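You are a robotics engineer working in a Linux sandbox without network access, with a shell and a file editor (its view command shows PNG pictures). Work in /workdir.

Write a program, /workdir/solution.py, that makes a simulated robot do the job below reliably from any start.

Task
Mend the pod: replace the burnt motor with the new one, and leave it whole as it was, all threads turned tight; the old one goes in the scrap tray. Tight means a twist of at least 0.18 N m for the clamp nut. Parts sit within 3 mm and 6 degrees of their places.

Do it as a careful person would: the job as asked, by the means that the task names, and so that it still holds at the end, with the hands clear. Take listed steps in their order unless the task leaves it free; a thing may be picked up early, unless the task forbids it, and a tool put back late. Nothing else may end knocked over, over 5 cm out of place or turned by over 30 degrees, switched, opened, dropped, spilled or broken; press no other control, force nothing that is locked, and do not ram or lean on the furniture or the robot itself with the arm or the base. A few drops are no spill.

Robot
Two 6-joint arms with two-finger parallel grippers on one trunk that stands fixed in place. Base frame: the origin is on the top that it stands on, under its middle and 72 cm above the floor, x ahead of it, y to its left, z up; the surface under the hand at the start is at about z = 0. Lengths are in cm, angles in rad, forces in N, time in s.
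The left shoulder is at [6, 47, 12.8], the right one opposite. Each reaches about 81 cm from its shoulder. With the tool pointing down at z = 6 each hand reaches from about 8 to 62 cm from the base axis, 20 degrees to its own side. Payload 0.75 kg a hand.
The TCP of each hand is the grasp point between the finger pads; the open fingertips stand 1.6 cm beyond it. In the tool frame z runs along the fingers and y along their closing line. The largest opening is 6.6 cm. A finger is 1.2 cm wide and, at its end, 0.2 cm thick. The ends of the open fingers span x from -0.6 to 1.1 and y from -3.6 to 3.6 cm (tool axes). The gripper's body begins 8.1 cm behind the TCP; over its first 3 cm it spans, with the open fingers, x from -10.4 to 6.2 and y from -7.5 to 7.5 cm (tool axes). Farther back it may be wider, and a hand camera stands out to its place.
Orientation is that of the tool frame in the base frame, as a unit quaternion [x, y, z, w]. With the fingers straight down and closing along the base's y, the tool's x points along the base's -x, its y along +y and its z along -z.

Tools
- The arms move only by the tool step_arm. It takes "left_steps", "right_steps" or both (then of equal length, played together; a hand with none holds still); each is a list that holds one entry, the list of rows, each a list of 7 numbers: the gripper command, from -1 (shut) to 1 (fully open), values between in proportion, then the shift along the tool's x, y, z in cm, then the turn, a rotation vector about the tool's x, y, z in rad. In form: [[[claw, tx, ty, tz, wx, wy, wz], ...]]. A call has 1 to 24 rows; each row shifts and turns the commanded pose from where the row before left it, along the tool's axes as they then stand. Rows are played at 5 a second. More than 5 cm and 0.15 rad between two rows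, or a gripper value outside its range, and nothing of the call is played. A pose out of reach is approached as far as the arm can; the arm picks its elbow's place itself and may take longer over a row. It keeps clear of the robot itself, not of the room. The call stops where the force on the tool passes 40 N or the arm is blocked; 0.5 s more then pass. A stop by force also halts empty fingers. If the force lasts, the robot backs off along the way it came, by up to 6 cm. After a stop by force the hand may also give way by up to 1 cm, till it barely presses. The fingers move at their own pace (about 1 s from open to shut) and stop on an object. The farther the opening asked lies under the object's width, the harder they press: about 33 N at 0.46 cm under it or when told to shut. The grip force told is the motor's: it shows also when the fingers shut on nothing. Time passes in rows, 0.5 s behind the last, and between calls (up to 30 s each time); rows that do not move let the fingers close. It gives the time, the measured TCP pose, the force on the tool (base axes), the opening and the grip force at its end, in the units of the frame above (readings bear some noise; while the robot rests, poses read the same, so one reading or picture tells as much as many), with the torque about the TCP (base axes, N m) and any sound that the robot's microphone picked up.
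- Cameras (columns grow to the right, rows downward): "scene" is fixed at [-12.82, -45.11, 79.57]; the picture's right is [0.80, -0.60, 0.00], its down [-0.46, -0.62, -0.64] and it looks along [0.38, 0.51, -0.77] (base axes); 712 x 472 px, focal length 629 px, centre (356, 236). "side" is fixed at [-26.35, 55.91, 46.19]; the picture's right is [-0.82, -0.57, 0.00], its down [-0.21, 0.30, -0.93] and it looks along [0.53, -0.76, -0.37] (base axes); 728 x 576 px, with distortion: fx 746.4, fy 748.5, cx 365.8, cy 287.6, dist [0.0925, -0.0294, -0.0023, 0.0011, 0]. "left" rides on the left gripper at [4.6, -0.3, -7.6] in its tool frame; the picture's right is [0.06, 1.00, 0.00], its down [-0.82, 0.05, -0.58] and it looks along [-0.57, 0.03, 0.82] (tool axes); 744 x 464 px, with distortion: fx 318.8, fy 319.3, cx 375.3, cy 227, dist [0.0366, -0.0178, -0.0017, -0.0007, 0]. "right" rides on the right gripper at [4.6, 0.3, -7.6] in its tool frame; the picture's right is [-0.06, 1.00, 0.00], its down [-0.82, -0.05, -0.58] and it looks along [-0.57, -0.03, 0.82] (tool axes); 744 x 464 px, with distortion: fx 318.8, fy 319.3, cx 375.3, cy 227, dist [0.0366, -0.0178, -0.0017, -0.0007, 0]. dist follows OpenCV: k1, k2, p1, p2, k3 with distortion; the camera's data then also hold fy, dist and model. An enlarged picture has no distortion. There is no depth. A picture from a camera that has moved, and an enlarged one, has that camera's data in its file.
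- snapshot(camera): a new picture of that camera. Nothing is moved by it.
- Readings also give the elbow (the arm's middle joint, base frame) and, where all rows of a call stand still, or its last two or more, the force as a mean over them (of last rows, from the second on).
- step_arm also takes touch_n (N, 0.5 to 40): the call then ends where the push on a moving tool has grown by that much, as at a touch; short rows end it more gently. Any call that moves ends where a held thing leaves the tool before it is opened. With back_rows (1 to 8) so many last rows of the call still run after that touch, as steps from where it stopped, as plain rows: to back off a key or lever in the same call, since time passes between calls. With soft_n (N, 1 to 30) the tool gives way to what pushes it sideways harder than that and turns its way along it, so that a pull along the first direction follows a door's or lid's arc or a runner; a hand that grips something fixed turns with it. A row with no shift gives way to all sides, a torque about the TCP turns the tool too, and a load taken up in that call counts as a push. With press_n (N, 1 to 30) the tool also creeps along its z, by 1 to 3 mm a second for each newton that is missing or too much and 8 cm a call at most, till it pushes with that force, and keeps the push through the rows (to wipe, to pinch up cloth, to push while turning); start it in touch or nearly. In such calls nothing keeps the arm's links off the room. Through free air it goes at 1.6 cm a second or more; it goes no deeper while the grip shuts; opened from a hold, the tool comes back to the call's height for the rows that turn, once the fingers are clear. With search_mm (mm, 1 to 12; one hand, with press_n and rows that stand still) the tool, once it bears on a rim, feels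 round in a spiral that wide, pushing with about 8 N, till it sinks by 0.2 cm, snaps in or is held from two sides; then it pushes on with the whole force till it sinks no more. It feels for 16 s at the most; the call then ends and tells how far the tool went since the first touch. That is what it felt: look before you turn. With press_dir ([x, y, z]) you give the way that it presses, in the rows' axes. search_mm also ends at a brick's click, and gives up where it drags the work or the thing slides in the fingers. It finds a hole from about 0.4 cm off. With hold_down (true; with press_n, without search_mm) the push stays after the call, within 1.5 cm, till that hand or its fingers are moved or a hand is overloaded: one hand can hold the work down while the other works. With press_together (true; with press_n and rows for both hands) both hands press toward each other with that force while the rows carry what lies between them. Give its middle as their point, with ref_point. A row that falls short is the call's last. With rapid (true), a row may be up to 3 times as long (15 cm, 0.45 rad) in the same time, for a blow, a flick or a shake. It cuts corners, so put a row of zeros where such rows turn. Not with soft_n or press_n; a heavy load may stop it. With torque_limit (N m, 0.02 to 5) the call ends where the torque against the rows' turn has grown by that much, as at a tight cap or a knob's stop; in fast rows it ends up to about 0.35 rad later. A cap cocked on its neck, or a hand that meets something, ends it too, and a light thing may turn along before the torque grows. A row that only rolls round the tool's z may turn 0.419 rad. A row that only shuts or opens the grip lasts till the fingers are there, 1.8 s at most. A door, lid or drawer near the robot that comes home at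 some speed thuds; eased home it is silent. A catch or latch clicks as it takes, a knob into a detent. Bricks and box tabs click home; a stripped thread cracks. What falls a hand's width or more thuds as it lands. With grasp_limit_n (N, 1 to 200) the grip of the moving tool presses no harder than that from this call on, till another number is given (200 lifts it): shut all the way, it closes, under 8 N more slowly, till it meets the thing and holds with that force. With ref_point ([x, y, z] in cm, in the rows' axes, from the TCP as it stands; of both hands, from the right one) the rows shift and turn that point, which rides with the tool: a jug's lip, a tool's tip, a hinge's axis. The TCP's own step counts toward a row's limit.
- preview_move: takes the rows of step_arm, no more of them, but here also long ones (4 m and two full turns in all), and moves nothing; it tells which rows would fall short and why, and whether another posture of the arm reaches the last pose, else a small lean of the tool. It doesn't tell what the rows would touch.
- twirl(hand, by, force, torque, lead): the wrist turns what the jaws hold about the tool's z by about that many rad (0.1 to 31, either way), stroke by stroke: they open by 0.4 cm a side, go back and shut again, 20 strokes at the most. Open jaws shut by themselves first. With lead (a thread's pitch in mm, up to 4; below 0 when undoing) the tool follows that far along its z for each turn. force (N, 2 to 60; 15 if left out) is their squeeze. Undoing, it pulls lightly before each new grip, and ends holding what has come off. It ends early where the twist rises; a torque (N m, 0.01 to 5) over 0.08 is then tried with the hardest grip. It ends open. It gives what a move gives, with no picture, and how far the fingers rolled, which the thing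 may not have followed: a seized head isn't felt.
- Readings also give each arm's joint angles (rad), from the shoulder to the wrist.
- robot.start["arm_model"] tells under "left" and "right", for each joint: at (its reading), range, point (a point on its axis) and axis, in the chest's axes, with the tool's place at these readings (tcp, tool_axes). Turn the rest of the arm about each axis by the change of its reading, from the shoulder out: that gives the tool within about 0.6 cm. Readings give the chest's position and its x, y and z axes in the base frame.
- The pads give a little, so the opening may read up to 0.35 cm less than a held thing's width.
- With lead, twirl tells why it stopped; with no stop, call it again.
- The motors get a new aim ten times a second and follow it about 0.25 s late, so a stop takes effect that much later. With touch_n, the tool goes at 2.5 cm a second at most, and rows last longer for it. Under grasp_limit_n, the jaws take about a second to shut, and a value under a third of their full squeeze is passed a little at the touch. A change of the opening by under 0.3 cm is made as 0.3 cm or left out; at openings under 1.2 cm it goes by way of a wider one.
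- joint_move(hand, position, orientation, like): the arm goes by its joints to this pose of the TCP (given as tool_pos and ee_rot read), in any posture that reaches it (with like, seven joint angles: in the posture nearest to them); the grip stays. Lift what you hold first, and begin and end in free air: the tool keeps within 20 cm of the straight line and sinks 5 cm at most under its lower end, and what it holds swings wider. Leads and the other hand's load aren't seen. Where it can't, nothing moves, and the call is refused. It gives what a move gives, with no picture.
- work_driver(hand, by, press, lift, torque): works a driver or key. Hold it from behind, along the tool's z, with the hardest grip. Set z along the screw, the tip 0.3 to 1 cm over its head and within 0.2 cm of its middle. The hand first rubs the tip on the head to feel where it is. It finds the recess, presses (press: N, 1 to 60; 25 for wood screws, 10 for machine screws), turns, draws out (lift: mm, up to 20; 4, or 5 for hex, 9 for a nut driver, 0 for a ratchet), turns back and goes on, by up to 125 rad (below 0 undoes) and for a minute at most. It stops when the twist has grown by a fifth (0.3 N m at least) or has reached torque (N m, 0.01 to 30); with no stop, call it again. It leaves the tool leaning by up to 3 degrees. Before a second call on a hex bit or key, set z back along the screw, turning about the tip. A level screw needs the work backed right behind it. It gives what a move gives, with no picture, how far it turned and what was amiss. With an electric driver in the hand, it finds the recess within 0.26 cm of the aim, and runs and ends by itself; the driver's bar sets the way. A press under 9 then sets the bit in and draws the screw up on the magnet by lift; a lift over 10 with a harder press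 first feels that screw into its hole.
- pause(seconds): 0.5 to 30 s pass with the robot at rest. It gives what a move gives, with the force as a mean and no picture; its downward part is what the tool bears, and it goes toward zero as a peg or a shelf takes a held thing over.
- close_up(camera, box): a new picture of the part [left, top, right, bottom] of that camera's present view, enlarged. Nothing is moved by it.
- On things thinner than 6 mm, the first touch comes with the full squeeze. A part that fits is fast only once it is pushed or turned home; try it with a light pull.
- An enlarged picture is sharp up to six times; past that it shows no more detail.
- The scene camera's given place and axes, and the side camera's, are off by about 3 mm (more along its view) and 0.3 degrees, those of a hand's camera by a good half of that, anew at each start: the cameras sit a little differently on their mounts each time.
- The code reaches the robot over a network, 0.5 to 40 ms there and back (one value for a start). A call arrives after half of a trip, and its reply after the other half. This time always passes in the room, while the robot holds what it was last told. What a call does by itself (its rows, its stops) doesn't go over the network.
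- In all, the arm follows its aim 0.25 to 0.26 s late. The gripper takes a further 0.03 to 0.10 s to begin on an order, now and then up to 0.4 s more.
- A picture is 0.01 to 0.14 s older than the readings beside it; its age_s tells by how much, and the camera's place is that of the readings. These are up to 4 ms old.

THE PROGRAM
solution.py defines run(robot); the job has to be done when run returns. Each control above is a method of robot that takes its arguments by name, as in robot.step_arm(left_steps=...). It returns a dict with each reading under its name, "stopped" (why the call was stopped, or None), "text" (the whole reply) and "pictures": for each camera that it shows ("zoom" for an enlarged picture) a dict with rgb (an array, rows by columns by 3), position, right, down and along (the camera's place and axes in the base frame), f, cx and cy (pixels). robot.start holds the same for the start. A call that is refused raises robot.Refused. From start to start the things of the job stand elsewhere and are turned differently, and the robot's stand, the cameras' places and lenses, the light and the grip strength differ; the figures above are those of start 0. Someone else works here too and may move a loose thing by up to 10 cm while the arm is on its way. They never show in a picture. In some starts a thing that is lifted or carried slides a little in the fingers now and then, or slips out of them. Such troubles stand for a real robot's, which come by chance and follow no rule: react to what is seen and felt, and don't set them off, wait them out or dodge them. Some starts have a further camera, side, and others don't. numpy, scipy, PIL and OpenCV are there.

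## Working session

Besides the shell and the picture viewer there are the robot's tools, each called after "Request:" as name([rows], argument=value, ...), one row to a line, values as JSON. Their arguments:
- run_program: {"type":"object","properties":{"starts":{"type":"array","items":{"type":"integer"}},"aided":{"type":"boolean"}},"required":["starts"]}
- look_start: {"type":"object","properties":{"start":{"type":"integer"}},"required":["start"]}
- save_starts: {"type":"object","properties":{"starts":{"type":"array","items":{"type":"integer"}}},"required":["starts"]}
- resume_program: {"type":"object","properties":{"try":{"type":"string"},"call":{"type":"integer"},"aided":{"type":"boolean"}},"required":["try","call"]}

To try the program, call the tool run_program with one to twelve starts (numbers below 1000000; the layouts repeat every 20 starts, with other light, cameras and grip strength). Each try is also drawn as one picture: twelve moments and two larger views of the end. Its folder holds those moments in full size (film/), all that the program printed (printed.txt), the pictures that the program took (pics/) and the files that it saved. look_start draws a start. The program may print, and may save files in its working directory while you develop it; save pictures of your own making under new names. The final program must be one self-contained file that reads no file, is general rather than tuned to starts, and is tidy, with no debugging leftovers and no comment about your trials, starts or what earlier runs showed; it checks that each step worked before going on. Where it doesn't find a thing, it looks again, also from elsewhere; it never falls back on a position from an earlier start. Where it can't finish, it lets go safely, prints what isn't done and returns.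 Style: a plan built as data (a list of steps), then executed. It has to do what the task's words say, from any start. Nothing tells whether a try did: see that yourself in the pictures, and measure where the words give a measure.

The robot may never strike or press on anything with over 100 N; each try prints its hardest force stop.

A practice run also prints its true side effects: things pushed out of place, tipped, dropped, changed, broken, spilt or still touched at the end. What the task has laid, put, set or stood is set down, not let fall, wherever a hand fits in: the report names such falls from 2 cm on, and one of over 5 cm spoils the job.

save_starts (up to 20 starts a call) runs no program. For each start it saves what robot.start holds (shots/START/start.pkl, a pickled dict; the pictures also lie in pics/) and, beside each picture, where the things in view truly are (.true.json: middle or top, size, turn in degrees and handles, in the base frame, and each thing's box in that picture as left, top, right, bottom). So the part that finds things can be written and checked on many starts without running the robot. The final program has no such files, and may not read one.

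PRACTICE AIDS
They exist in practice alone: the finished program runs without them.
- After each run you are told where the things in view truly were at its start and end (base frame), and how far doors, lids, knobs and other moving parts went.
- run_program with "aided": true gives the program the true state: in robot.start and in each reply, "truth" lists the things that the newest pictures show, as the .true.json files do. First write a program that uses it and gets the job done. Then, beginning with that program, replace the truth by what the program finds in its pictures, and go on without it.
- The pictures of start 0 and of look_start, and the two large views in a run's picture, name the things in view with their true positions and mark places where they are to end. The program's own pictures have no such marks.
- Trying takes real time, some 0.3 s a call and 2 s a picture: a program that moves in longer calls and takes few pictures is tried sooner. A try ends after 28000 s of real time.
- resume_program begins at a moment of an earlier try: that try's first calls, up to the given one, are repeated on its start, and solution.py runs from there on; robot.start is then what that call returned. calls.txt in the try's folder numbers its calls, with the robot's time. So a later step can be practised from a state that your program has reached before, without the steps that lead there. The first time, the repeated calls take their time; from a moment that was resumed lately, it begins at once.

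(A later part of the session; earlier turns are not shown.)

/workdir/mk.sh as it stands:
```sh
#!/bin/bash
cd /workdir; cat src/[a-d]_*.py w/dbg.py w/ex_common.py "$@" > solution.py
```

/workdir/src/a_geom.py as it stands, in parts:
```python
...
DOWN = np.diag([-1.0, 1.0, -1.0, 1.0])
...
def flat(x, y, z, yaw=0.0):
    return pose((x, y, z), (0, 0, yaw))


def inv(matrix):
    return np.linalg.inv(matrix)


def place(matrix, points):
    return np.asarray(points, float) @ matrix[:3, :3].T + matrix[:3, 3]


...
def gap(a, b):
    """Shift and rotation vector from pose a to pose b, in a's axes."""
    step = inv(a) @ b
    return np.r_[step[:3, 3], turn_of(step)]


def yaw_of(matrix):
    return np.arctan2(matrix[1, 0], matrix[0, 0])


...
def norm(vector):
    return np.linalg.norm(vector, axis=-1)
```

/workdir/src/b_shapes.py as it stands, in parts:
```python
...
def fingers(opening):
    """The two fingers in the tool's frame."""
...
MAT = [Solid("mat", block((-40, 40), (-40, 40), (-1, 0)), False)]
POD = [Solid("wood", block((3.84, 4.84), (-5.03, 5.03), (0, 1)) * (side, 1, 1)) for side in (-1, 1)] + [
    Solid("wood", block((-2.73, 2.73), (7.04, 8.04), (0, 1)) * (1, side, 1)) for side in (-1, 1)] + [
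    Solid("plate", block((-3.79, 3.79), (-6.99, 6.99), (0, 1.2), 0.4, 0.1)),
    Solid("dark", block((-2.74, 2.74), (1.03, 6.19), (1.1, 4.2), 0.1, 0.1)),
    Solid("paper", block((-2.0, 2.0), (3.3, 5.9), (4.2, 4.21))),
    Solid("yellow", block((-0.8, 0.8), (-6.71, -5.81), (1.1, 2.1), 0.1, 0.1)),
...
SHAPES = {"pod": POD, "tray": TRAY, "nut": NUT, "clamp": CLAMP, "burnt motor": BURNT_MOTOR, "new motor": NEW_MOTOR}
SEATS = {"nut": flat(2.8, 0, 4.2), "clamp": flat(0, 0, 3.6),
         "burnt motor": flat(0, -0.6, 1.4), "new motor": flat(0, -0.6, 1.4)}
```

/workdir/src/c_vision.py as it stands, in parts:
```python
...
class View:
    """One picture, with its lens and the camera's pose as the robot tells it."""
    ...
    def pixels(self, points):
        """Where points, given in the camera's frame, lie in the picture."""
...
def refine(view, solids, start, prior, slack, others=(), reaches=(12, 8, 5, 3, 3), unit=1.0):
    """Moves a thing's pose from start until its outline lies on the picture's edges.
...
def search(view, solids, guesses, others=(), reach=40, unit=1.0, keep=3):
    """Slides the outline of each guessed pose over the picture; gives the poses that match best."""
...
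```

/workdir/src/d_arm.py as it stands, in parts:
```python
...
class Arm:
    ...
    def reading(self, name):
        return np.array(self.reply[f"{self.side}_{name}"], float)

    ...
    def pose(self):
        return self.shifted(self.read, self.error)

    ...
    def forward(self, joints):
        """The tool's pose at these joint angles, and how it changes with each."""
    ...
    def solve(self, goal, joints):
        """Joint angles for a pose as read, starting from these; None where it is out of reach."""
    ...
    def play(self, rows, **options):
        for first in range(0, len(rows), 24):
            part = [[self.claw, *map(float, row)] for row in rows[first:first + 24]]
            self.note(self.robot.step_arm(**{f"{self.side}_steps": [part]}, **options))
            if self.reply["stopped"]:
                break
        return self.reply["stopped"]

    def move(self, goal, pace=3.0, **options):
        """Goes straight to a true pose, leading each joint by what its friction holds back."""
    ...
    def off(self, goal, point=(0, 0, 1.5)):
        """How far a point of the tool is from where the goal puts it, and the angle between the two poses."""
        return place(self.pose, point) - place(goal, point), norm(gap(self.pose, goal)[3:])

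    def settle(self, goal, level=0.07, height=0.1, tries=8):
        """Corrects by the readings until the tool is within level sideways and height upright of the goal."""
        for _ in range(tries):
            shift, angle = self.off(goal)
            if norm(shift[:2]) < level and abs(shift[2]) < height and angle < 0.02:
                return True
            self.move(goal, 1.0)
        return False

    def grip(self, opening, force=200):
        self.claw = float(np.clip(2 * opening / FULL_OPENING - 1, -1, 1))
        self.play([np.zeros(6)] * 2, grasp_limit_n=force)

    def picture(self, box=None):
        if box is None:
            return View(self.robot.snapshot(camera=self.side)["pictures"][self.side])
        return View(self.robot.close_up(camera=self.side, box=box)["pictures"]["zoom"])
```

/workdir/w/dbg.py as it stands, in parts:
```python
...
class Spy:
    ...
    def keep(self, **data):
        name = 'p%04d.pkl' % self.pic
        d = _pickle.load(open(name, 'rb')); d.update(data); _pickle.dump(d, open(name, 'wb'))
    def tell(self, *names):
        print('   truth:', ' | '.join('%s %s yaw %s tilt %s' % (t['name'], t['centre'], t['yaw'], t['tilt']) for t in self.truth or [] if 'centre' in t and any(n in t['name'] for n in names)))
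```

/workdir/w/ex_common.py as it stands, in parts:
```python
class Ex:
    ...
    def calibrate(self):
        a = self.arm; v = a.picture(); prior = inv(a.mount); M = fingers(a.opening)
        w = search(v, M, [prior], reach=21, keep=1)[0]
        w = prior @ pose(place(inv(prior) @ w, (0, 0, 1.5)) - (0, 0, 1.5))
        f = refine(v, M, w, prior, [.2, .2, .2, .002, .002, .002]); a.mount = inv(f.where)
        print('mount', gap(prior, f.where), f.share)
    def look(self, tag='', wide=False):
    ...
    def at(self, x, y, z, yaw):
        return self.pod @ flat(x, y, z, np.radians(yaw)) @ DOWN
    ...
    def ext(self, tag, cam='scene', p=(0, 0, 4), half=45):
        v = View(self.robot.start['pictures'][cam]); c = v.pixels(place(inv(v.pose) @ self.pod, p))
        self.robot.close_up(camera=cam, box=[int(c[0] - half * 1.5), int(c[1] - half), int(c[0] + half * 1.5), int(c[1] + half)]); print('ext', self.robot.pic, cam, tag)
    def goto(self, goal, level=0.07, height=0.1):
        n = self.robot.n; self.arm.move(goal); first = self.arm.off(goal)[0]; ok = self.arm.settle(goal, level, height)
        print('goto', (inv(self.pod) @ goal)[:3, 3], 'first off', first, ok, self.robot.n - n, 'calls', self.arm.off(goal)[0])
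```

```bash
cd /workdir; cat > w/e5.py <<'EOF'

def run(robot):
    robot = Spy(robot)
    x = Ex(robot); a = x.arm
    x.other.move(flat(25, 30, 28) @ DOWN)
    a.move(x.at(0, -2, 12, 90))
    def seq(name, rows, n):
        p0 = a.read.copy(); out = []; q0 = a.joints; qs = []
        for k in range(n):
            a.play(rows); out.append(gap(p0, a.read)[:3] * 100); qs.append((a.joints - q0) * 1e3)
        out = np.round(out).astype(int); qs = np.round(qs).astype(int)
        print(name)
        for i in range(3): print('   ', 'xyz'[i], ' '.join('%d' % v for v in out[:, i]))
        for i in range(6): print('   q', i, ' '.join('%d' % v for v in qs[:, i]))
    E = np.eye(6)
    seq('y +0.03', [E[1] * 0.03], 20)
    seq('y -0.03', [E[1] * -0.03], 24)
    seq('x +0.05', [E[0] * 0.05], 20)
    seq('z 8x0.025', [E[2] * 0.025] * 8, 16)
    seq('z -0.2', [E[2] * -0.2], 16)
    seq('roll', [E[5] * 0.3] * 2, 4)
    seq('roll', [E[5] * -0.3] * 2, 4)
EOF
./mk.sh w/e5.py
```

```text
(no output)
```

Request:
run_program(starts=[0], aided=true)

```text
start 0: the program ran to its end; ended at 106 s after 106 calls; force stops 0; side effects: none; picture: runs/007_start0/film.png
truly, at the start (base frame, cm): new motor middle [19.9, -24.5, 3.1], turned 0.0 degrees; motor clamp middle [23.7, -6.0, 6.3], turned -90.0 degrees; clamp nut middle [26.5, -6.0, 6.9], turned -90.0 degrees; burnt motor middle [23.7, -6.6, 4.5], turned -90.0 degrees; scrap tray top [23.2, 13.5, 2.4], turned -90.0 degrees; scrap tray middle [23.2, 13.5, 3.2], turned -90.0 degrees; drive pod base middle [25.7, -5.9, 5.4], turned -90.0 degrees; teal work board middle [27.7, -6.0, 1.5], turned -90.0 degrees; pod leaflet middle [54.4, -6.0, 13.3], turned -90.0 degrees
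truly, at the end (base frame, cm): new motor middle [19.9, -24.5, 3.1], turned 0.0 degrees; motor clamp middle [23.7, -6.0, 6.3], turned -90.0 degrees; clamp nut middle [26.5, -6.0, 6.9], turned -90.0 degrees; burnt motor middle [23.7, -6.6, 4.5], turned -90.0 degrees; scrap tray top [23.2, 13.5, 2.4], turned -90.0 degrees; drive pod base middle [25.7, -5.9, 5.4], turned -90.0 degrees; teal work board middle [27.7, -6.0, 1.5], turned -90.0 degrees; scrap tray middle [23.2, 13.5, 3.2], turned -90.0 degrees; pod leaflet middle [54.4, -6.0, 13.3], turned -90.0 degrees
9 -7 -7 -7 -7 -5 -3 -2 -2 0 0 0 0 0 4
y -0.03
    x -1 -2 -2 -3 -4 -4 -3 -3 -1 2 1 4 3 0 1 -1 1 -1 -1 2 1 1 1 0
    y 0 0 0 -1 -2 -2 -7 -7 -11 -17 -18 -23 -24 -26 -26 -25 -30 -31 -32 -40 -41 -42 -46 -47
    z 0 -1 -2 -2 -3 -3 -1 -1 0 0 -1 -2 -3 -6 -7 -10 -11 -9 -9 -10 -11 -11 -13 -14
   q 0 0 0 0 0 0 0 0 -2 -2 -4 -4 -5 -5 -5 -5 -5 -7 -7 -7 -9 -9 -9 -11 -11
   q 1 0 0 0 0 0 0 0 0 0 0 0 0 0 0 2 2 2 2 2 2 2 2 2 2
   q 2 0 0 0 -2 -2 -2 -2 -2 -2 -2 -2 -3 -3 -3 -5 -5 -5 -7 -7 -7 -7 -7 -7 -9
   q 3 0 0 0 0 0 0 0 0 0 0 0 0 0 0 0 0 0 0 0 0 0 0 0 0
   q 4 0 0 0 0 0 0 0 0 0 0 0 0 0 0 2 2 2 2 2 2 2 2 2 2
   q 5 0 0 0 0 0 0 -2 -2 -2 -4 -4 -6 -6 -6 -6 -6 -7 -7 -7 -9 -9 -9 -11 -11
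x +0.05
    x -1 3 3 3 3 5 14 19 35 37 38 39 46 49 52 58 69 70 71 73
    y -1 -4 -4 -5 -7 -9 -7 -5 -13 -13 -13 -13 -10 -13 -18 -16 -14 -14 -14 -17
    z 0 4 5 5 6 8 17 24 38 40 40 41 47 48 50 59 73 74 74 75
   q 0 0 -1 -1 -1 -1 -1 -1 -1 -5 -5 -5 -5 -7 -7 -8 -8 -8 -8 -8 -10
   q 1 0 0 2 2 2 2 2 2 2 2 0 0 0 0 0 0 0 0 -2 -2
   q 2 0 0 0 0 0 0 4 7 13 13 13 14 16 18 18 21 27 27 28 28
   q 3 0 0 0 0 0 0 0 0 0 0 0 0 0 0 0 0 0 0 0 0
   q 4 0 0 0 0 0 0 0 0 -2 -2 -2 -2 -2 -2 -3 -3 -5 -5 -7 -7
   q 5 0 -2 -2 -2 -2 -3 -3 -3 -5 -5 -5 -5 -7 -7 -9 -9 -9 -9 -9 -10
z 8x0.025
    x 10 13 8 18 26 21 18 25 20 19 17 14 10 19 24 21
    y -1 0 -7 -7 -4 -6 -7 -3 -6 -7 -10 -9 -10 -10 -8 -8
    z 21 22 33 50 65 64 68 87 88 101 110 117 125 144 162 167
   q 0 -2 -2 -2 -4 -4 -4 -4 -4 -4 -4 -4 -4 -4 -4 -4 -4
   q 1 0 -2 -2 -2 -3 -3 -3 -3 -3 -3 -3 -3 -3 -3 -3 -3
   q 2 9 11 14 21 28 28 30 37 39 42 44 47 49 56 63 63
   q 3 0 0 0 0 0 0 0 0 0 0 0 0 0 0 0 0
   q 4 -9 -9 -17 -23 -28 -31 -35 -40 -43 -50 -56 -61 -64 -71 -77 -80
   q 5 0 0 -2 -4 -4 -4 -4 -4 -4 -4 -4 -4 -4 -4 -4 -4
z -0.2
    x 1 9 11 4 7 1 3 11 14 13 4 3 12 12 8 7
    y 2 5 7 3 4 3 5 9 11 9 3 3 10 8 6 5
    z 1 1 -10 -29 -40 -65 -67 -70 -75 -94 -123 -126 -131 -156 -171 -187
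   q 0 0 0 0 0 0 0 0 0 0 0 0 0 0 0 0 0
   q 1 0 0 0 0 0 0 0 0 0 0 0 0 0 0 0 -2
   q 2 0 0 -3 -10 -14 -22 -22 -24 -24 -31 -42 -42 -43 -52 -57 -63
   q 3 0 0 0 0 0 0 0 0 0 0 0 0 0 0 0 0
   q 4 0 5 12 17 24 33 37 40 45 54 63 64 71 80 85 92
   q 5 0 0 0 0 0 0 0 0 0 0 0 0 0 0 0 0
roll
    x 2 3 2 0
    y -3 -2 0 1
    z -4 -7 -10 -11
   q 0 0 0 2 2
   q 1 0 0 0 -2
   q 2 0 0 0 0
   q 3 -2 -2 -2 -2
   q 4 2 2 2 2
   q 5 588 1194 1794 2391
roll
    x -1 0 0 4
    y 5 7 8 9
    z -12 -16 -17 -19
   q 0 0 0 0 0
   q 1 0 0 0 0
   q 2 -3 -5 -5 -5
   q 3 0 0 0 -2
   q 4 2 2 2 2
   q 5 -577 -1183 -1780 -2375
```

```bash
cd /workdir; cat runs/007_start0/printed.txt
```

```text
y +0.03
    x -7 -11 -12 -13 -16 -16 -23 -24 -24 -25 -29 -31 -36 -34 -31 -30 -30 -30 -31 -36
    y 5 8 8 8 13 13 20 20 21 21 29 29 42 44 46 48 48 49 49 59
    z 4 3 3 5 5 5 6 6 6 6 8 9 8 11 14 15 16 17 17 17
   q 0 2 4 4 4 5 5 7 7 7 7 9 9 12 12 12 14 14 14 14 16
   q 1 2 3 3 3 3 3 3 3 3 3 3 3 3 3 3 3 3 5 5 5
   q 2 -2 -2 -2 -2 -3 -3 -3 -3 -3 -3 -3 -3 -3 -2 0 0 0 0 0 0
   q 3 2 2 2 2 4 4 4 4 4 4 4 4 4 4 4 4 4 4 4 4
   q 4 0 0 0 0 -2 -2 -2 -2 -2 -2 -2 -2 -4 -4 -4 -4 -4 -4 -4 -4
   q 5 -9 -9 -9 -9 -9 -9 -7 -7 -7 -7 -5 -3 -2 -2 0 0 0 0 0 4
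y -0.03
    x -1 -2 -2 -3 -4 -4 -3 -3 -1 2 1 4 3 0 1 -1 1 -1 -1 2 1 1 1 0
    y 0 0 0 -1 -2 -2 -7 -7 -11 -17 -18 -23 -24 -26 -26 -25 -30 -31 -32 -40 -41 -42 -46 -47
    z 0 -1 -2 -2 -3 -3 -1 -1 0 0 -1 -2 -3 -6 -7 -10 -11 -9 -9 -10 -11 -11 -13 -14
   q 0 0 0 0 0 0 0 0 -2 -2 -4 -4 -5 -5 -5 -5 -5 -7 -7 -7 -9 -9 -9 -11 -11
   q 1 0 0 0 0 0 0 0 0 0 0 0 0 0 0 2 2 2 2 2 2 2 2 2 2
   q 2 0 0 0 -2 -2 -2 -2 -2 -2 -2 -2 -3 -3 -3 -5 -5 -5 -7 -7 -7 -7 -7 -7 -9
   q 3 0 0 0 0 0 0 0 0 0 0 0 0 0 0 0 0 0 0 0 0 0 0 0 0
   q 4 0 0 0 0 0 0 0 0 0 0 0 0 0 0 2 2 2 2 2 2 2 2 2 2
   q 5 0 0 0 0 0 0 -2 -2 -2 -4 -4 -6 -6 -6 -6 -6 -7 -7 -7 -9 -9 -9 -11 -11
x +0.05
    x -1 3 3 3 3 5 14 19 35 37 38 39 46 49 52 58 69 70 71 73
    y -1 -4 -4 -5 -7 -9 -7 -5 -13 -13 -13 -13 -10 -13 -18 -16 -14 -14 -14 -17
    z 0 4 5 5 6 8 17 24 38 40 40 41 47 48 50 59 73 74 74 75
   q 0 0 -1 -1 -1 -1 -1 -1 -1 -5 -5 -5 -5 -7 -7 -8 -8 -8 -8 -8 -10
   q 1 0 0 2 2 2 2 2 2 2 2 0 0 0 0 0 0 0 0 -2 -2
   q 2 0 0 0 0 0 0 4 7 13 13 13 14 16 18 18 21 27 27 28 28
   q 3 0 0 0 0 0 0 0 0 0 0 0 0 0 0 0 0 0 0 0 0
   q 4 0 0 0 0 0 0 0 0 -2 -2 -2 -2 -2 -2 -3 -3 -5 -5 -7 -7
   q 5 0 -2 -2 -2 -2 -3 -3 -3 -5 -5 -5 -5 -7 -7 -9 -9 -9 -9 -9 -10
z 8x0.025
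    x 10 13 8 18 26 21 18 25 20 19 17 14 10 19 24 21
    y -1 0 -7 -7 -4 -6 -7 -3 -6 -7 -10 -9 -10 -10 -8 -8
    z 21 22 33 50 65 64 68 87 88 101 110 117 125 144 162 167
   q 0 -2 -2 -2 -4 -4 -4 -4 -4 -4 -4 -4 -4 -4 -4 -4 -4
   q 1 0 -2 -2 -2 -3 -3 -3 -3 -3 -3 -3 -3 -3 -3 -3 -3
   q 2 9 11 14 21 28 28 30 37 39 42 44 47 49 56 63 63
   q 3 0 0 0 0 0 0 0 0 0 0 0 0 0 0 0 0
   q 4 -9 -9 -17 -23 -28 -31 -35 -40 -43 -50 -56 -61 -64 -71 -77 -80
   q 5 0 0 -2 -4 -4 -4 -4 -4 -4 -4 -4 -4 -4 -4 -4 -4
z -0.2
    x 1 9 11 4 7 1 3 11 14 13 4 3 12 12 8 7
    y 2 5 7 3 4 3 5 9 11 9 3 3 10 8 6 5
    z 1 1 -10 -29 -40 -65 -67 -70 -75 -94 -123 -126 -131 -156 -171 -187
   q 0 0 0 0 0 0 0 0 0 0 0 0 0 0 0 0 0
   q 1 0 0 0 0 0 0 0 0 0 0 0 0 0 0 0 -2
   q 2 0 0 -3 -10 -14 -22 -22 -24 -24 -31 -42 -42 -43 -52 -57 -63
   q 3 0 0 0 0 0 0 0 0 0 0 0 0 0 0 0 0
   q 4 0 5 12 17 24 33 37 40 45 54 63 64 71 80 85 92
   q 5 0 0 0 0 0 0 0 0 0 0 0 0 0 0 0 0
roll
    x 2 3 2 0
    y -3 -2 0 1
    z -4 -7 -10 -11
   q 0 0 0 2 2
   q 1 0 0 0 -2
   q 2 0 0 0 0
   q 3 -2 -2 -2 -2
   q 4 2 2 2 2
   q 5 588 1194 1794 2391
roll
    x -1 0 0 4
    y 5 7 8 9
    z -12 -16 -17 -19
   q 0 0 0 0 0
   q 1 0 0 0 0
   q 2 -3 -5 -5 -5
   q 3 0 0 0 -2
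   q 4 2 2 2 2
   q 5 -577 -1183 -1780 -2375
```

```bash
cd /workdir; python3 - <<'EOF'
s=open('src/d_arm.py').read()
a=s.index("    def settle("); b=s.index("    def grip(")
s=s[:a]+'''    def nudge(self, step, pace=0.05):
        """Changes the joints' aims a little, and slowly: quick rows shake the arm."""
        row = gap(self.forward(self.joints + self.lag)[0], self.forward(self.joints + self.lag + step)[0])
        count, start = min(int(norm(row[:3]) / pace) + 1, 24), self.joints
        self.play([row / count] * count)
        self.lag = np.clip(self.lag + step - (self.joints - start), -self.band, self.band)
        return self.joints - start

    def settle(self, goal, level=0.05, height=0.08, point=(0, 0, 1.5), tries=16):
        """Brings a point of the tool to within level sideways and height upright of where the goal puts it.

        The last millimetres are left to elbow and wrist, which stick least.
        """
        for _ in range(3):
            shift, angle = self.off(goal, point)
            if norm(shift[:2]) < 0.3 and abs(shift[2]) < 0.4 and angle < 0.022:
                break
            self.move(goal, 0.15)
        moved = np.zeros(6)
        for _ in range(tries):
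            shift, _ = self.off(goal, point)
            roll = gap(self.pose, goal)[5]
            if norm(shift[:2]) < level and abs(shift[2]) < height and abs(roll) < 0.012:
                return True
            tool, slopes = self.forward(self.joints)
            slopes[:3] += np.cross(slopes[3:].T, tool[:3, :3] @ point).T
            step = np.zeros(6)
            if abs(shift[2]) > 0.6 * height:
                step[2] = np.clip(-shift[2] / slopes[2, 2], -0.02, 0.02)
            step[3:5] = np.linalg.solve(slopes[:2, 3:5], -shift[:2] - slopes[:2, 2] * step[2])
            step[5] = roll * np.sign(slopes[3:, 5] @ tool[:3, 2]) * (abs(roll) > 0.006)
            stuck = (np.abs(step) > 0.0012) & (moved * step <= 0)
            moved = self.nudge(0.8 * step + 0.0015 * np.sign(step) * stuck)
        return False

    def roll(self, angle, sink=0.0, pace=0.3, **options):
        """Turns the tool about its own z."""
        count = int(abs(angle) / pace) + 1
        return self.play([np.array([0, 0, sink, 0, 0, angle]) / count] * count, **options)

'''+s[b:]
open('src/d_arm.py','w').write(s)
s=open('w/ex_common.py').read()
s=s.replace("level=0.07, height=0.1","level=0.05, height=0.08").replace("self.arm.move(goal); first","self.arm.move(goal, 3.0 if norm(self.arm.off(goal)[0]) > 3 else 0.15); first")
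s+='''    def part(self, name, prior, slack, tag='', zoom=True):
        """prior: world pose"""
        a = self.arm; cam = a.pose @ a.mount; pr = inv(cam) @ prior
        v0 = View(self.robot.start['pictures'][a.side]); c = v0.pixels(place(pr, (0, 0, 0.8)))
        hw = dict(nut=95).get(name, 170); box = [int(c[0] - hw), int(max(0, c[1] - hw * .62)), int(c[0] + hw), int(max(0, c[1] - hw * .62) + 2 * hw * .62)]
        v = a.picture(box); u = 1.5
        pod = inv(cam) @ self.pod
        oth = [(fingers(a.opening), inv(a.mount)), (MAT, pod), (POD, pod)] + [(SHAPES[n], pod @ SEATS[n]) for n in self.on if n != name]
        f = max((refine(v, SHAPES[name], s, pr, slack, oth, unit=u) for s in search(v, SHAPES[name], [pr], oth, 24, u, 2)), key=lambda f: f.count)
        w = cam @ f.where; rel = inv(self.pod) @ w; h = inv(a.pose @ DOWN) @ w
        self.robot.keep(pod=pod, mount=a.mount, opening=a.opening, on=list(self.on), part=(name, f.where), tag=tag)
        print('part', self.robot.pic, name, tag, 'share %.2f n %d' % (f.share, f.count), 'in pod', rel[:3, 3], 'up', np.degrees(rel[:2, 2]), 'yaw %.1f' % np.degrees(yaw_of(rel)), 'in hand', h[:3, 3], np.degrees(h[:2, 2]), 'sd', f.spread[:3] * 10, np.degrees(f.spread[3:]))
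        return w
'''
open('w/ex_common.py','w').write(s)
EOF
cat > w/e3.py <<'EOF'

def run(robot):
    robot = Spy(robot); t0 = _time.time()
    x = Ex(robot); a = x.arm
    x.other.move(flat(25, 30, 28) @ DOWN)
    x.calibrate()
    x.goto(x.at(0, -2, 12, 90), 0.3, 0.3); x.look('first', True)
    a.grip(3.4)
    x.goto(x.at(2.8, 0, 8.0, 0), 0.1, 0.2); x.look('above')
    rise = 0.0; total = 0
    for k in range(7):
        x.goto(x.at(2.8, 0, 6.75 + rise, 0)); x.look('at')
        w = x.part('nut', x.pod @ SEATS['nut'] @ flat(0, 0, rise), [.1, .1, .3, .02, .02, .001]); robot.tell('nut', 'clamp', 'base')
        rise = (inv(x.pod) @ w)[2, 3] - 4.2
        a.roll(2.9 - a.joints[5]); p0 = a.pose
        a.grip(0, 20); print('gripped', a.opening, a.reading('grip_force'), a.pose[:3, 3] - p0[:3, 3]); q = a.joints[5]
        for i in range(6):
            a.roll(-5.8 / 6 if k or i else -0.15, -0.02, pace=0.2)
            print('    q6 %.2f' % a.joints[5], a.pose[:3, 3] - p0[:3, 3], a.reading('contact_force'), a.reading('wrist_torque'), a.opening)
        total += q - a.joints[5]; print('total turns', total / 6.283, 'real', _time.time() - t0)
        a.grip(3.4)
        a.roll(1.13 - a.joints[5])
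        if k == 0: rise = 0.1
        else: rise += 0.1
    x.look('end'); x.ext('tw', 'side')
EOF
./mk.sh w/e3.py
```

```text
(no output)
```

Request:
run_program(starts=[0], aided=true)

```text
start 0: the program ran to its end; ended at 242 s after 175 calls; force stops 0; side effects: none; picture: runs/008_start0/film.png
truly, at the start (base frame, cm): new motor middle [19.9, -24.5, 3.1], turned 0.0 degrees; motor clamp middle [23.7, -6.0, 6.3], turned -90.0 degrees; clamp nut middle [26.5, -6.0, 6.9], turned -90.0 degrees; burnt motor middle [23.7, -6.6, 4.5], turned -90.0 degrees; scrap tray top [23.2, 13.5, 2.4], turned -90.0 degrees; scrap tray middle [23.2, 13.5, 3.2], turned -90.0 degrees; drive pod base middle [25.7, -5.9, 5.4], turned -90.0 degrees; teal work board middle [27.7, -6.0, 1.5], turned -90.0 degrees; pod leaflet middle [54.4, -6.0, 13.3], turned -90.0 degrees
truly, at the end (base frame, cm): new motor middle [19.9, -24.5, 3.1], turned 0.0 degrees; motor clamp middle [23.7, -6.0, 6.3], turned -90.0 degrees; clamp nut middle [26.5, -6.0, 7.5], turned 24.0 degrees; burnt motor middle [23.7, -6.6, 4.5], turned -90.0 degrees; scrap tray top [23.2, 13.5, 2.4], turned -90.0 degrees; drive pod base middle [25.7, -5.9, 5.4], turned -90.0 degrees; teal work board middle [27.7, -6.0, 1.5], turned -90.0 degrees; scrap tray middle [23.2, 13.5, 3.2], turned -90.0 degrees; pod leaflet middle [54.4, -6.0, 13.3], turned -90.0 degrees
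  q6 -2.89 [ 0.11 -0.04  0.04] [-2.2 -5.4  2. ] [ 0.04 -0.07 -0.07] 2.5
total turns 4.479070507719242 real 104.48696827888489
goto [2.8  0.   7.06] first off [-0.21 -0.04 -0.57] False 18 calls [0.09 0.04 0.  ]
look 143 at share 0.84 n 220 tcp in pod [ 2.9  -0.01  7.08] z axis [0.05 1.36] yaw -0.0 err [ 0.03 -0.31  0.02] [0.56 2.01 0.21] w 3.39 sd [0.18 0.06 0.17] [0.16 0.37 0.13]
part 144 nut  share 0.40 n 90 in pod [2.87 0.01 4.54] up [-0.06 -0.17] yaw 0.0 in hand [-0.03 -0.04 -2.54] [-0.02  1.19] sd [0.12 0.11 0.26] [0.63 0.95 0.06]
   truth: motor clamp [23.7, -6.0, 6.3] yaw -90.0 tilt 0 | clamp nut [26.5, -6.0, 7.4] yaw 81.0 tilt 0 | drive pod base [25.7, -5.9, 5.4] yaw -90.0 tilt 0
gripped 2.53 18.7 [0. 0. 0.]
    q6 1.95 [-0.02 -0.04  0.02] [ 0.1  0.6 -0.2] [ 0.15  0.04 -0.03] 2.53
    q6 0.97 [-0.03 -0.05  0.03] [1.6 3.6 0.2] [-0.07  0.08 -0.03] 2.53
    q6 0.01 [ 0.   -0.04  0.04] [2.1 4.  2.2] [-0.06  0.18 -0.05] 2.53
    q6 -0.95 [ 0.01 -0.05  0.05] [0.9 1.4 0.3] [ 0.05  0.08 -0.05] 2.53
    q6 -1.92 [ 0.02 -0.03  0.07] [0.3 0.7 0.3] [ 0.01 -0.05 -0.01] 2.53
    q6 -2.89 [ 0.01 -0.02  0.09] [1.7 3.1 0.9] [ 0.07  0.01 -0.04] 2.53
total turns 5.400763966258156 real 126.46149134635925
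goto [2.8  0.   7.19] first off [ 0.07 -0.14  0.52] True 7 calls [-0.03 -0.01  0.03]
look 162 at share 0.90 n 263 tcp in pod [2.81 0.06 7.21] z axis [-0.22 -1.18] yaw 0.0 err [ 0.07 -0.26  0.01] [0.19 2.17 0.21] w 3.42 sd [0.2  0.06 0.14] [0.12 0.41 0.13]
part 163 nut  share 0.41 n 91 in pod [2.87 0.02 4.62] up [-0.01 -0.05] yaw -0.0 in hand [ 0.07  0.01 -2.59] [-0.22 -1.23] sd [0.12 0.11 0.26] [0.65 0.95 0.06]
   truth: motor clamp [23.7, -6.0, 6.3] yaw -90.0 tilt 0 | clamp nut [26.5, -6.0, 7.5] yaw 54.0 tilt 0 | drive pod base [25.7, -5.9, 5.4] yaw -90.0 tilt 0
gripped 2.5 18.5 [-0.05 -0.08 -0.03]
    q6 1.95 [-0.07 -0.09 -0.03] [-1.2 -2.4  3.6] [ 0.08 -0.09 -0.01] 2.46
    q6 0.98 [-0.09 -0.11 -0.02] [-2.1 -4.1  0.9] [ 0.19 -0.05 -0.03] 2.5
    q6 0.01 [-0.06 -0.13 -0.02] [-2.3 -4.5  3.5] [ 0.05 -0.01 -0.04] 2.5
    q6 -0.96 [-0.02 -0.13 -0.01] [-0.7 -2.2  2.2] [-0.13  0.08 -0.02] 2.46
    q6 -1.93 [ 0.02 -0.11  0.  ] [0.2 0.  4.6] [-0.02  0.   -0.02] 2.46
    q6 -2.89 [-0.01 -0.03 -0.01] [0.7 1.8 7.5] [-0.04  0.06 -0.05] 2.46
total turns 6.3219799458857215 real 141.69506192207336
look 174 end share 0.92 n 271 tcp in pod [2.89 0.07 7.19] z axis [-0.01 -1.02] yaw 2.0 err [ 0.06 -0.28  0.  ] [0.32 2.1  0.29] w 3.46 sd [0.19 0.06 0.14] [0.11 0.38 0.12]
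ext 175 side tw
```

```bash
cd /workdir; cut -c1-190 runs/008_start0/printed.txt | head -62
```

```text
mount [ 0.17 -0.09 -0.06 -0.   -0.    0.  ] 1.0
goto [ 0. -2. 12.] first off [ 0.1  -0.24 -0.22] True 1 calls [ 0.1  -0.24 -0.22]
look 4 first share 0.95 n 242 tcp in pod [ 0.05 -2.43 11.77] z axis [-2.16 -0.26] yaw 89.8 err [-0.05 -0.21 -0.01] [0.39 2.16 0.12] w 6.59 sd [0.11 0.19 0.27] [0.39 0.29 0.13]
goto [2.8 0.  8. ] first off [-0.11 -0.15 -0.01] True 2 calls [ 0.07  0.04 -0.04]
look 8 above share 0.97 n 271 tcp in pod [ 2.96 -0.08  7.97] z axis [ 0.68 -0.05] yaw -0.3 err [ 0.05 -0.33 -0.  ] [ 0.41  2.07 -0.06] w 3.39 sd [0.16 0.06 0.14] [0.12 0.33 0.11]
goto [2.8  0.   6.75] first off [-0.    0.27  0.17] True 5 calls [ 0.01 -0.02  0.01]
look 14 at share 0.87 n 230 tcp in pod [ 2.8  -0.02  6.77] z axis [-0.36 -0.05] yaw -0.0 err [ 0.03 -0.33  0.01] [ 0.52  2.08 -0.14] w 3.39 sd [0.16 0.05 0.15] [0.15 0.3  0.1 ]
part 15 nut  share 0.39 n 85 in pod [2.83 0.   4.13] up [-0.03 -0.01] yaw -0.0 in hand [ 0.04  0.02 -2.64] [-0.39 -0.07] sd [0.2  0.13 0.31] [0.62 0.95 0.06]
   truth: motor clamp [23.7, -6.0, 6.3] yaw -90.0 tilt 0 | clamp nut [26.5, -6.0, 6.9] yaw -90.0 tilt 0 | drive pod base [25.7, -5.9, 5.4] yaw -90.0 tilt 0
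gripped 2.5 17.6 [0.02 0.   0.  ]
    q6 2.77 [0. 0. 0.] [-1.8 -2.1  0.3] [ 0.14 -0.09 -0.05] 2.5
    q6 1.79 [-0.08 -0.01 -0.01] [-2.2 -2.9  4.9] [-0.1   0.05 -0.01] 2.5
    q6 0.83 [-0.08 -0.11  0.01] [-2.1 -4.4  0.9] [ 0.01 -0.06 -0.06] 2.5
    q6 -0.14 [-0.02 -0.15  0.03] [-2.2 -4.5  2.7] [ 0.    0.   -0.06] 2.5
    q6 -1.10 [ 0.06 -0.14  0.01] [-0.1 -1.1  3.7] [-0.15  0.15 -0.06] 2.5
    q6 -2.07 [ 0.1  -0.07  0.04] [ 0.7 -0.4  3.7] [-0.18  0.08 -0.06] 2.5
total turns 0.7915008753780041 real 22.526246309280396
goto [2.8  0.   6.85] first off [ 0.11 -0.23 -0.32] False 17 calls [-0.03  0.14  0.12]
look 43 at share 0.95 n 276 tcp in pod [2.78 0.11 6.97] z axis [0.23 0.45] yaw 0.2 err [ 0.04 -0.35  0.01] [ 0.56  1.94 -0.11] w 3.39 sd [0.16 0.05 0.11] [0.1  0.31 0.1 ]
part 44 nut  share 0.37 n 80 in pod [2.85 0.01 4.18] up [-0.24 -0.15] yaw -0.0 in hand [ 0.06 -0.13 -2.79] [-0.   0.3] sd [0.16 0.11 0.27] [0.56 0.9  0.06]
   truth: motor clamp [23.7, -6.0, 6.3] yaw -90.0 tilt 0 | clamp nut [26.5, -6.0, 7.0] yaw -165.0 tilt 0 | drive pod base [25.7, -5.8, 5.4] yaw -90.0 tilt 0
gripped 2.46 18.4 [ 0.07 -0.03  0.03]
    q6 1.95 [-0.09 -0.05  0.04] [-0.6 -1.2  0.7] [-0.09  0.12 -0.08] 2.46
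    q6 0.98 [-0.1  -0.17  0.03] [-2.3 -4.6  0.1] [ 0.04  0.05 -0.06] 2.46
    q6 0.01 [ 0.03 -0.3   0.05] [ 0.1 -2.8  5.7] [-0.16  0.16 -0.07] 2.46
    q6 -0.96 [ 0.16 -0.29  0.08] [ 2.1  0.1 -0.5] [-0.18  0.2  -0.03] 2.46
    q6 -1.92 [ 0.22 -0.17  0.07] [ 0.2 -1.4  0.1] [-0.11  0.01 -0.03] 2.46
    q6 -2.89 [ 0.07 -0.11  0.15] [-0.8 -0.9 -0.1] [-0.02  0.01  0.  ] 2.46
total turns 1.7131943339169184 real 46.610368490219116
goto [2.8  0.   6.83] first off [ 0.04 -0.01  0.21] True 7 calls [-0.01 -0.05  0.03]
look 62 at share 0.94 n 277 tcp in pod [2.83 0.02 6.84] z axis [-0.51 -0.47] yaw 0.1 err [ 0.07 -0.29 -0.01] [0.45 2.23 0.07] w 3.46 sd [0.17 0.05 0.12] [0.1  0.34 0.11]
part 63 nut  share 0.41 n 90 in pod [2.88 0.   4.22] up [-0.13 -0.14] yaw -0.0 in hand [ 0.08  0.01 -2.62] [-0.63 -0.61] sd [0.14 0.11 0.31] [0.65 0.97 0.06]
   truth: motor clamp [23.7, -6.0, 6.3] yaw -90.0 tilt 0 | clamp nut [26.5, -6.0, 7.1] yaw 167.0 tilt 0 | drive pod base [25.7, -5.9, 5.4] yaw -90.0 tilt 0
gripped 2.53 18.1 [0.04 0.02 0.  ]
    q6 1.94 [-0.02  0.    0.01] [-2.5 -2.7  2.5] [ 0.09 -0.12 -0.03] 2.53
    q6 0.98 [-0.04 -0.05  0.02] [-2.4 -6.1  1.6] [ 0.05 -0.06 -0.03] 2.53
    q6 0.00 [ 0.03 -0.1   0.03] [-1.  -4.   0.3] [-0.11 -0.13 -0.05] 2.53
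    q6 -0.96 [ 0.08 -0.08  0.04] [-0.3 -4.5  0.6] [-0.09 -0.09 -0.02] 2.53
    q6 -1.93 [ 0.1  -0.05  0.06] [ 0.4 -1.3  3.5] [-0.25 -0.03 -0.04] 2.53
    q6 -2.90 [0.08 0.   0.07] [ 0.7 -0.5  2.7] [-0.05 -0.04 -0.04] 2.53
total turns 2.635206111730065 real 64.2859878540039
goto [2.8  0.   6.87] first off [-0.01  0.01 -0.43] False 18 calls [-0.04  0.08 -0.07]
look 92 at share 0.95 n 249 tcp in pod [ 2.75 -0.    6.82] z axis [0.14 1.06] yaw -0.0 err [ 0.06 -0.35  0.01] [ 0.6   2.03 -0.02] w 3.42 sd [0.17 0.05 0.14] [0.15 0.33 0.12]
part 93 nut  share 0.39 n 86 in pod [ 2.91 -0.02  4.34] up [0.07 0.1 ] yaw -0.0 in hand [ 0.15 -0.06 -2.47] [0.21 1.16] sd [0.14 0.11 0.28] [0.67 1.04 0.06]
   truth: motor clamp [23.7, -6.0, 6.3] yaw -90.0 tilt 0 | clamp nut [26.5, -6.0, 7.2] yaw 138.0 tilt 0 | drive pod base [25.7, -5.8, 5.4] yaw -90.0 tilt 0
gripped 2.5 19.3 [ 0.11 -0.05  0.  ]
    q6 1.94 [ 0.17 -0.04  0.07] [ 1.8  1.8 -0.4] [-0.09  0.01 -0.01] 2.5
    q6 0.97 [0.21 0.01 0.04] [2.6 4.5 0.4] [-0.11  0.03 -0.06] 2.5
    q6 0.01 [0.15 0.11 0.11] [ 1.2  3.1 -0.8] [ 0.07  0.05 -0.03] 2.5
    q6 -0.96 [0.1 0.1 0.1] [ 1.4  3.6 -0.2] [-0.05  0.05  0.  ] 2.5
    q6 -1.93 [0.04 0.01 0.1 ] [ 0.  -0.3  0.6] [ 0.05 -0.04 -0.02] 2.5
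    q6 -2.90 [ 0.11 -0.07  0.13] [-0.4 -1.8  0.2] [ 0.07  0.01 -0.06] 2.5
total turns 3.557536208817443 real 86.94000196456909
goto [2.8  0.   6.99] first off [0.07 0.12 0.47] True 9 calls [ 0.01  0.   -0.05]
look 113 at share 0.95 n 275 tcp in pod [2.76 0.08 6.94] z axis [ 0.28 -0.8 ] yaw 0.1 err [ 0.02 -0.29  0.  ] [0.34 2.13 0.12] w 3.39 sd [0.18 0.06 0.13] [0.12 0.38 0.12]
part 114 nut  share 0.37 n 82 in pod [2.89 0.   4.41] up [-0.02 -0.25] yaw 0.0 in hand [ 0.12 -0.04 -2.53] [ 0.25 -1.06] sd [0.13 0.11 0.26] [0.68 0.96 0.06]
   truth: motor clamp [23.7, -6.0, 6.3] yaw -90.0 tilt 0 | clamp nut [26.5, -6.0, 7.3] yaw 109.0 tilt 0 | drive pod base [25.7, -5.9, 5.4] yaw -90.0 tilt 0
gripped 2.5 19.1 [ 0.11 -0.07 -0.01]
    q6 1.94 [ 0.13 -0.06 -0.01] [-0.9 -2.1  3.3] [ 0.1  -0.08 -0.08] 2.5
    q6 0.98 [ 0.13 -0.05  0.  ] [-0.4 -1.4  1.6] [ 0.21 -0.03 -0.01] 2.5
    q6 0.01 [ 0.13 -0.04  0.02] [-0.3 -0.5  2.4] [-0.02 -0.08 -0.04] 2.5
    q6 -0.95 [ 0.11 -0.03  0.02] [-0.6 -2.4  0.7] [ 0.14 -0.11 -0.04] 2.5
```

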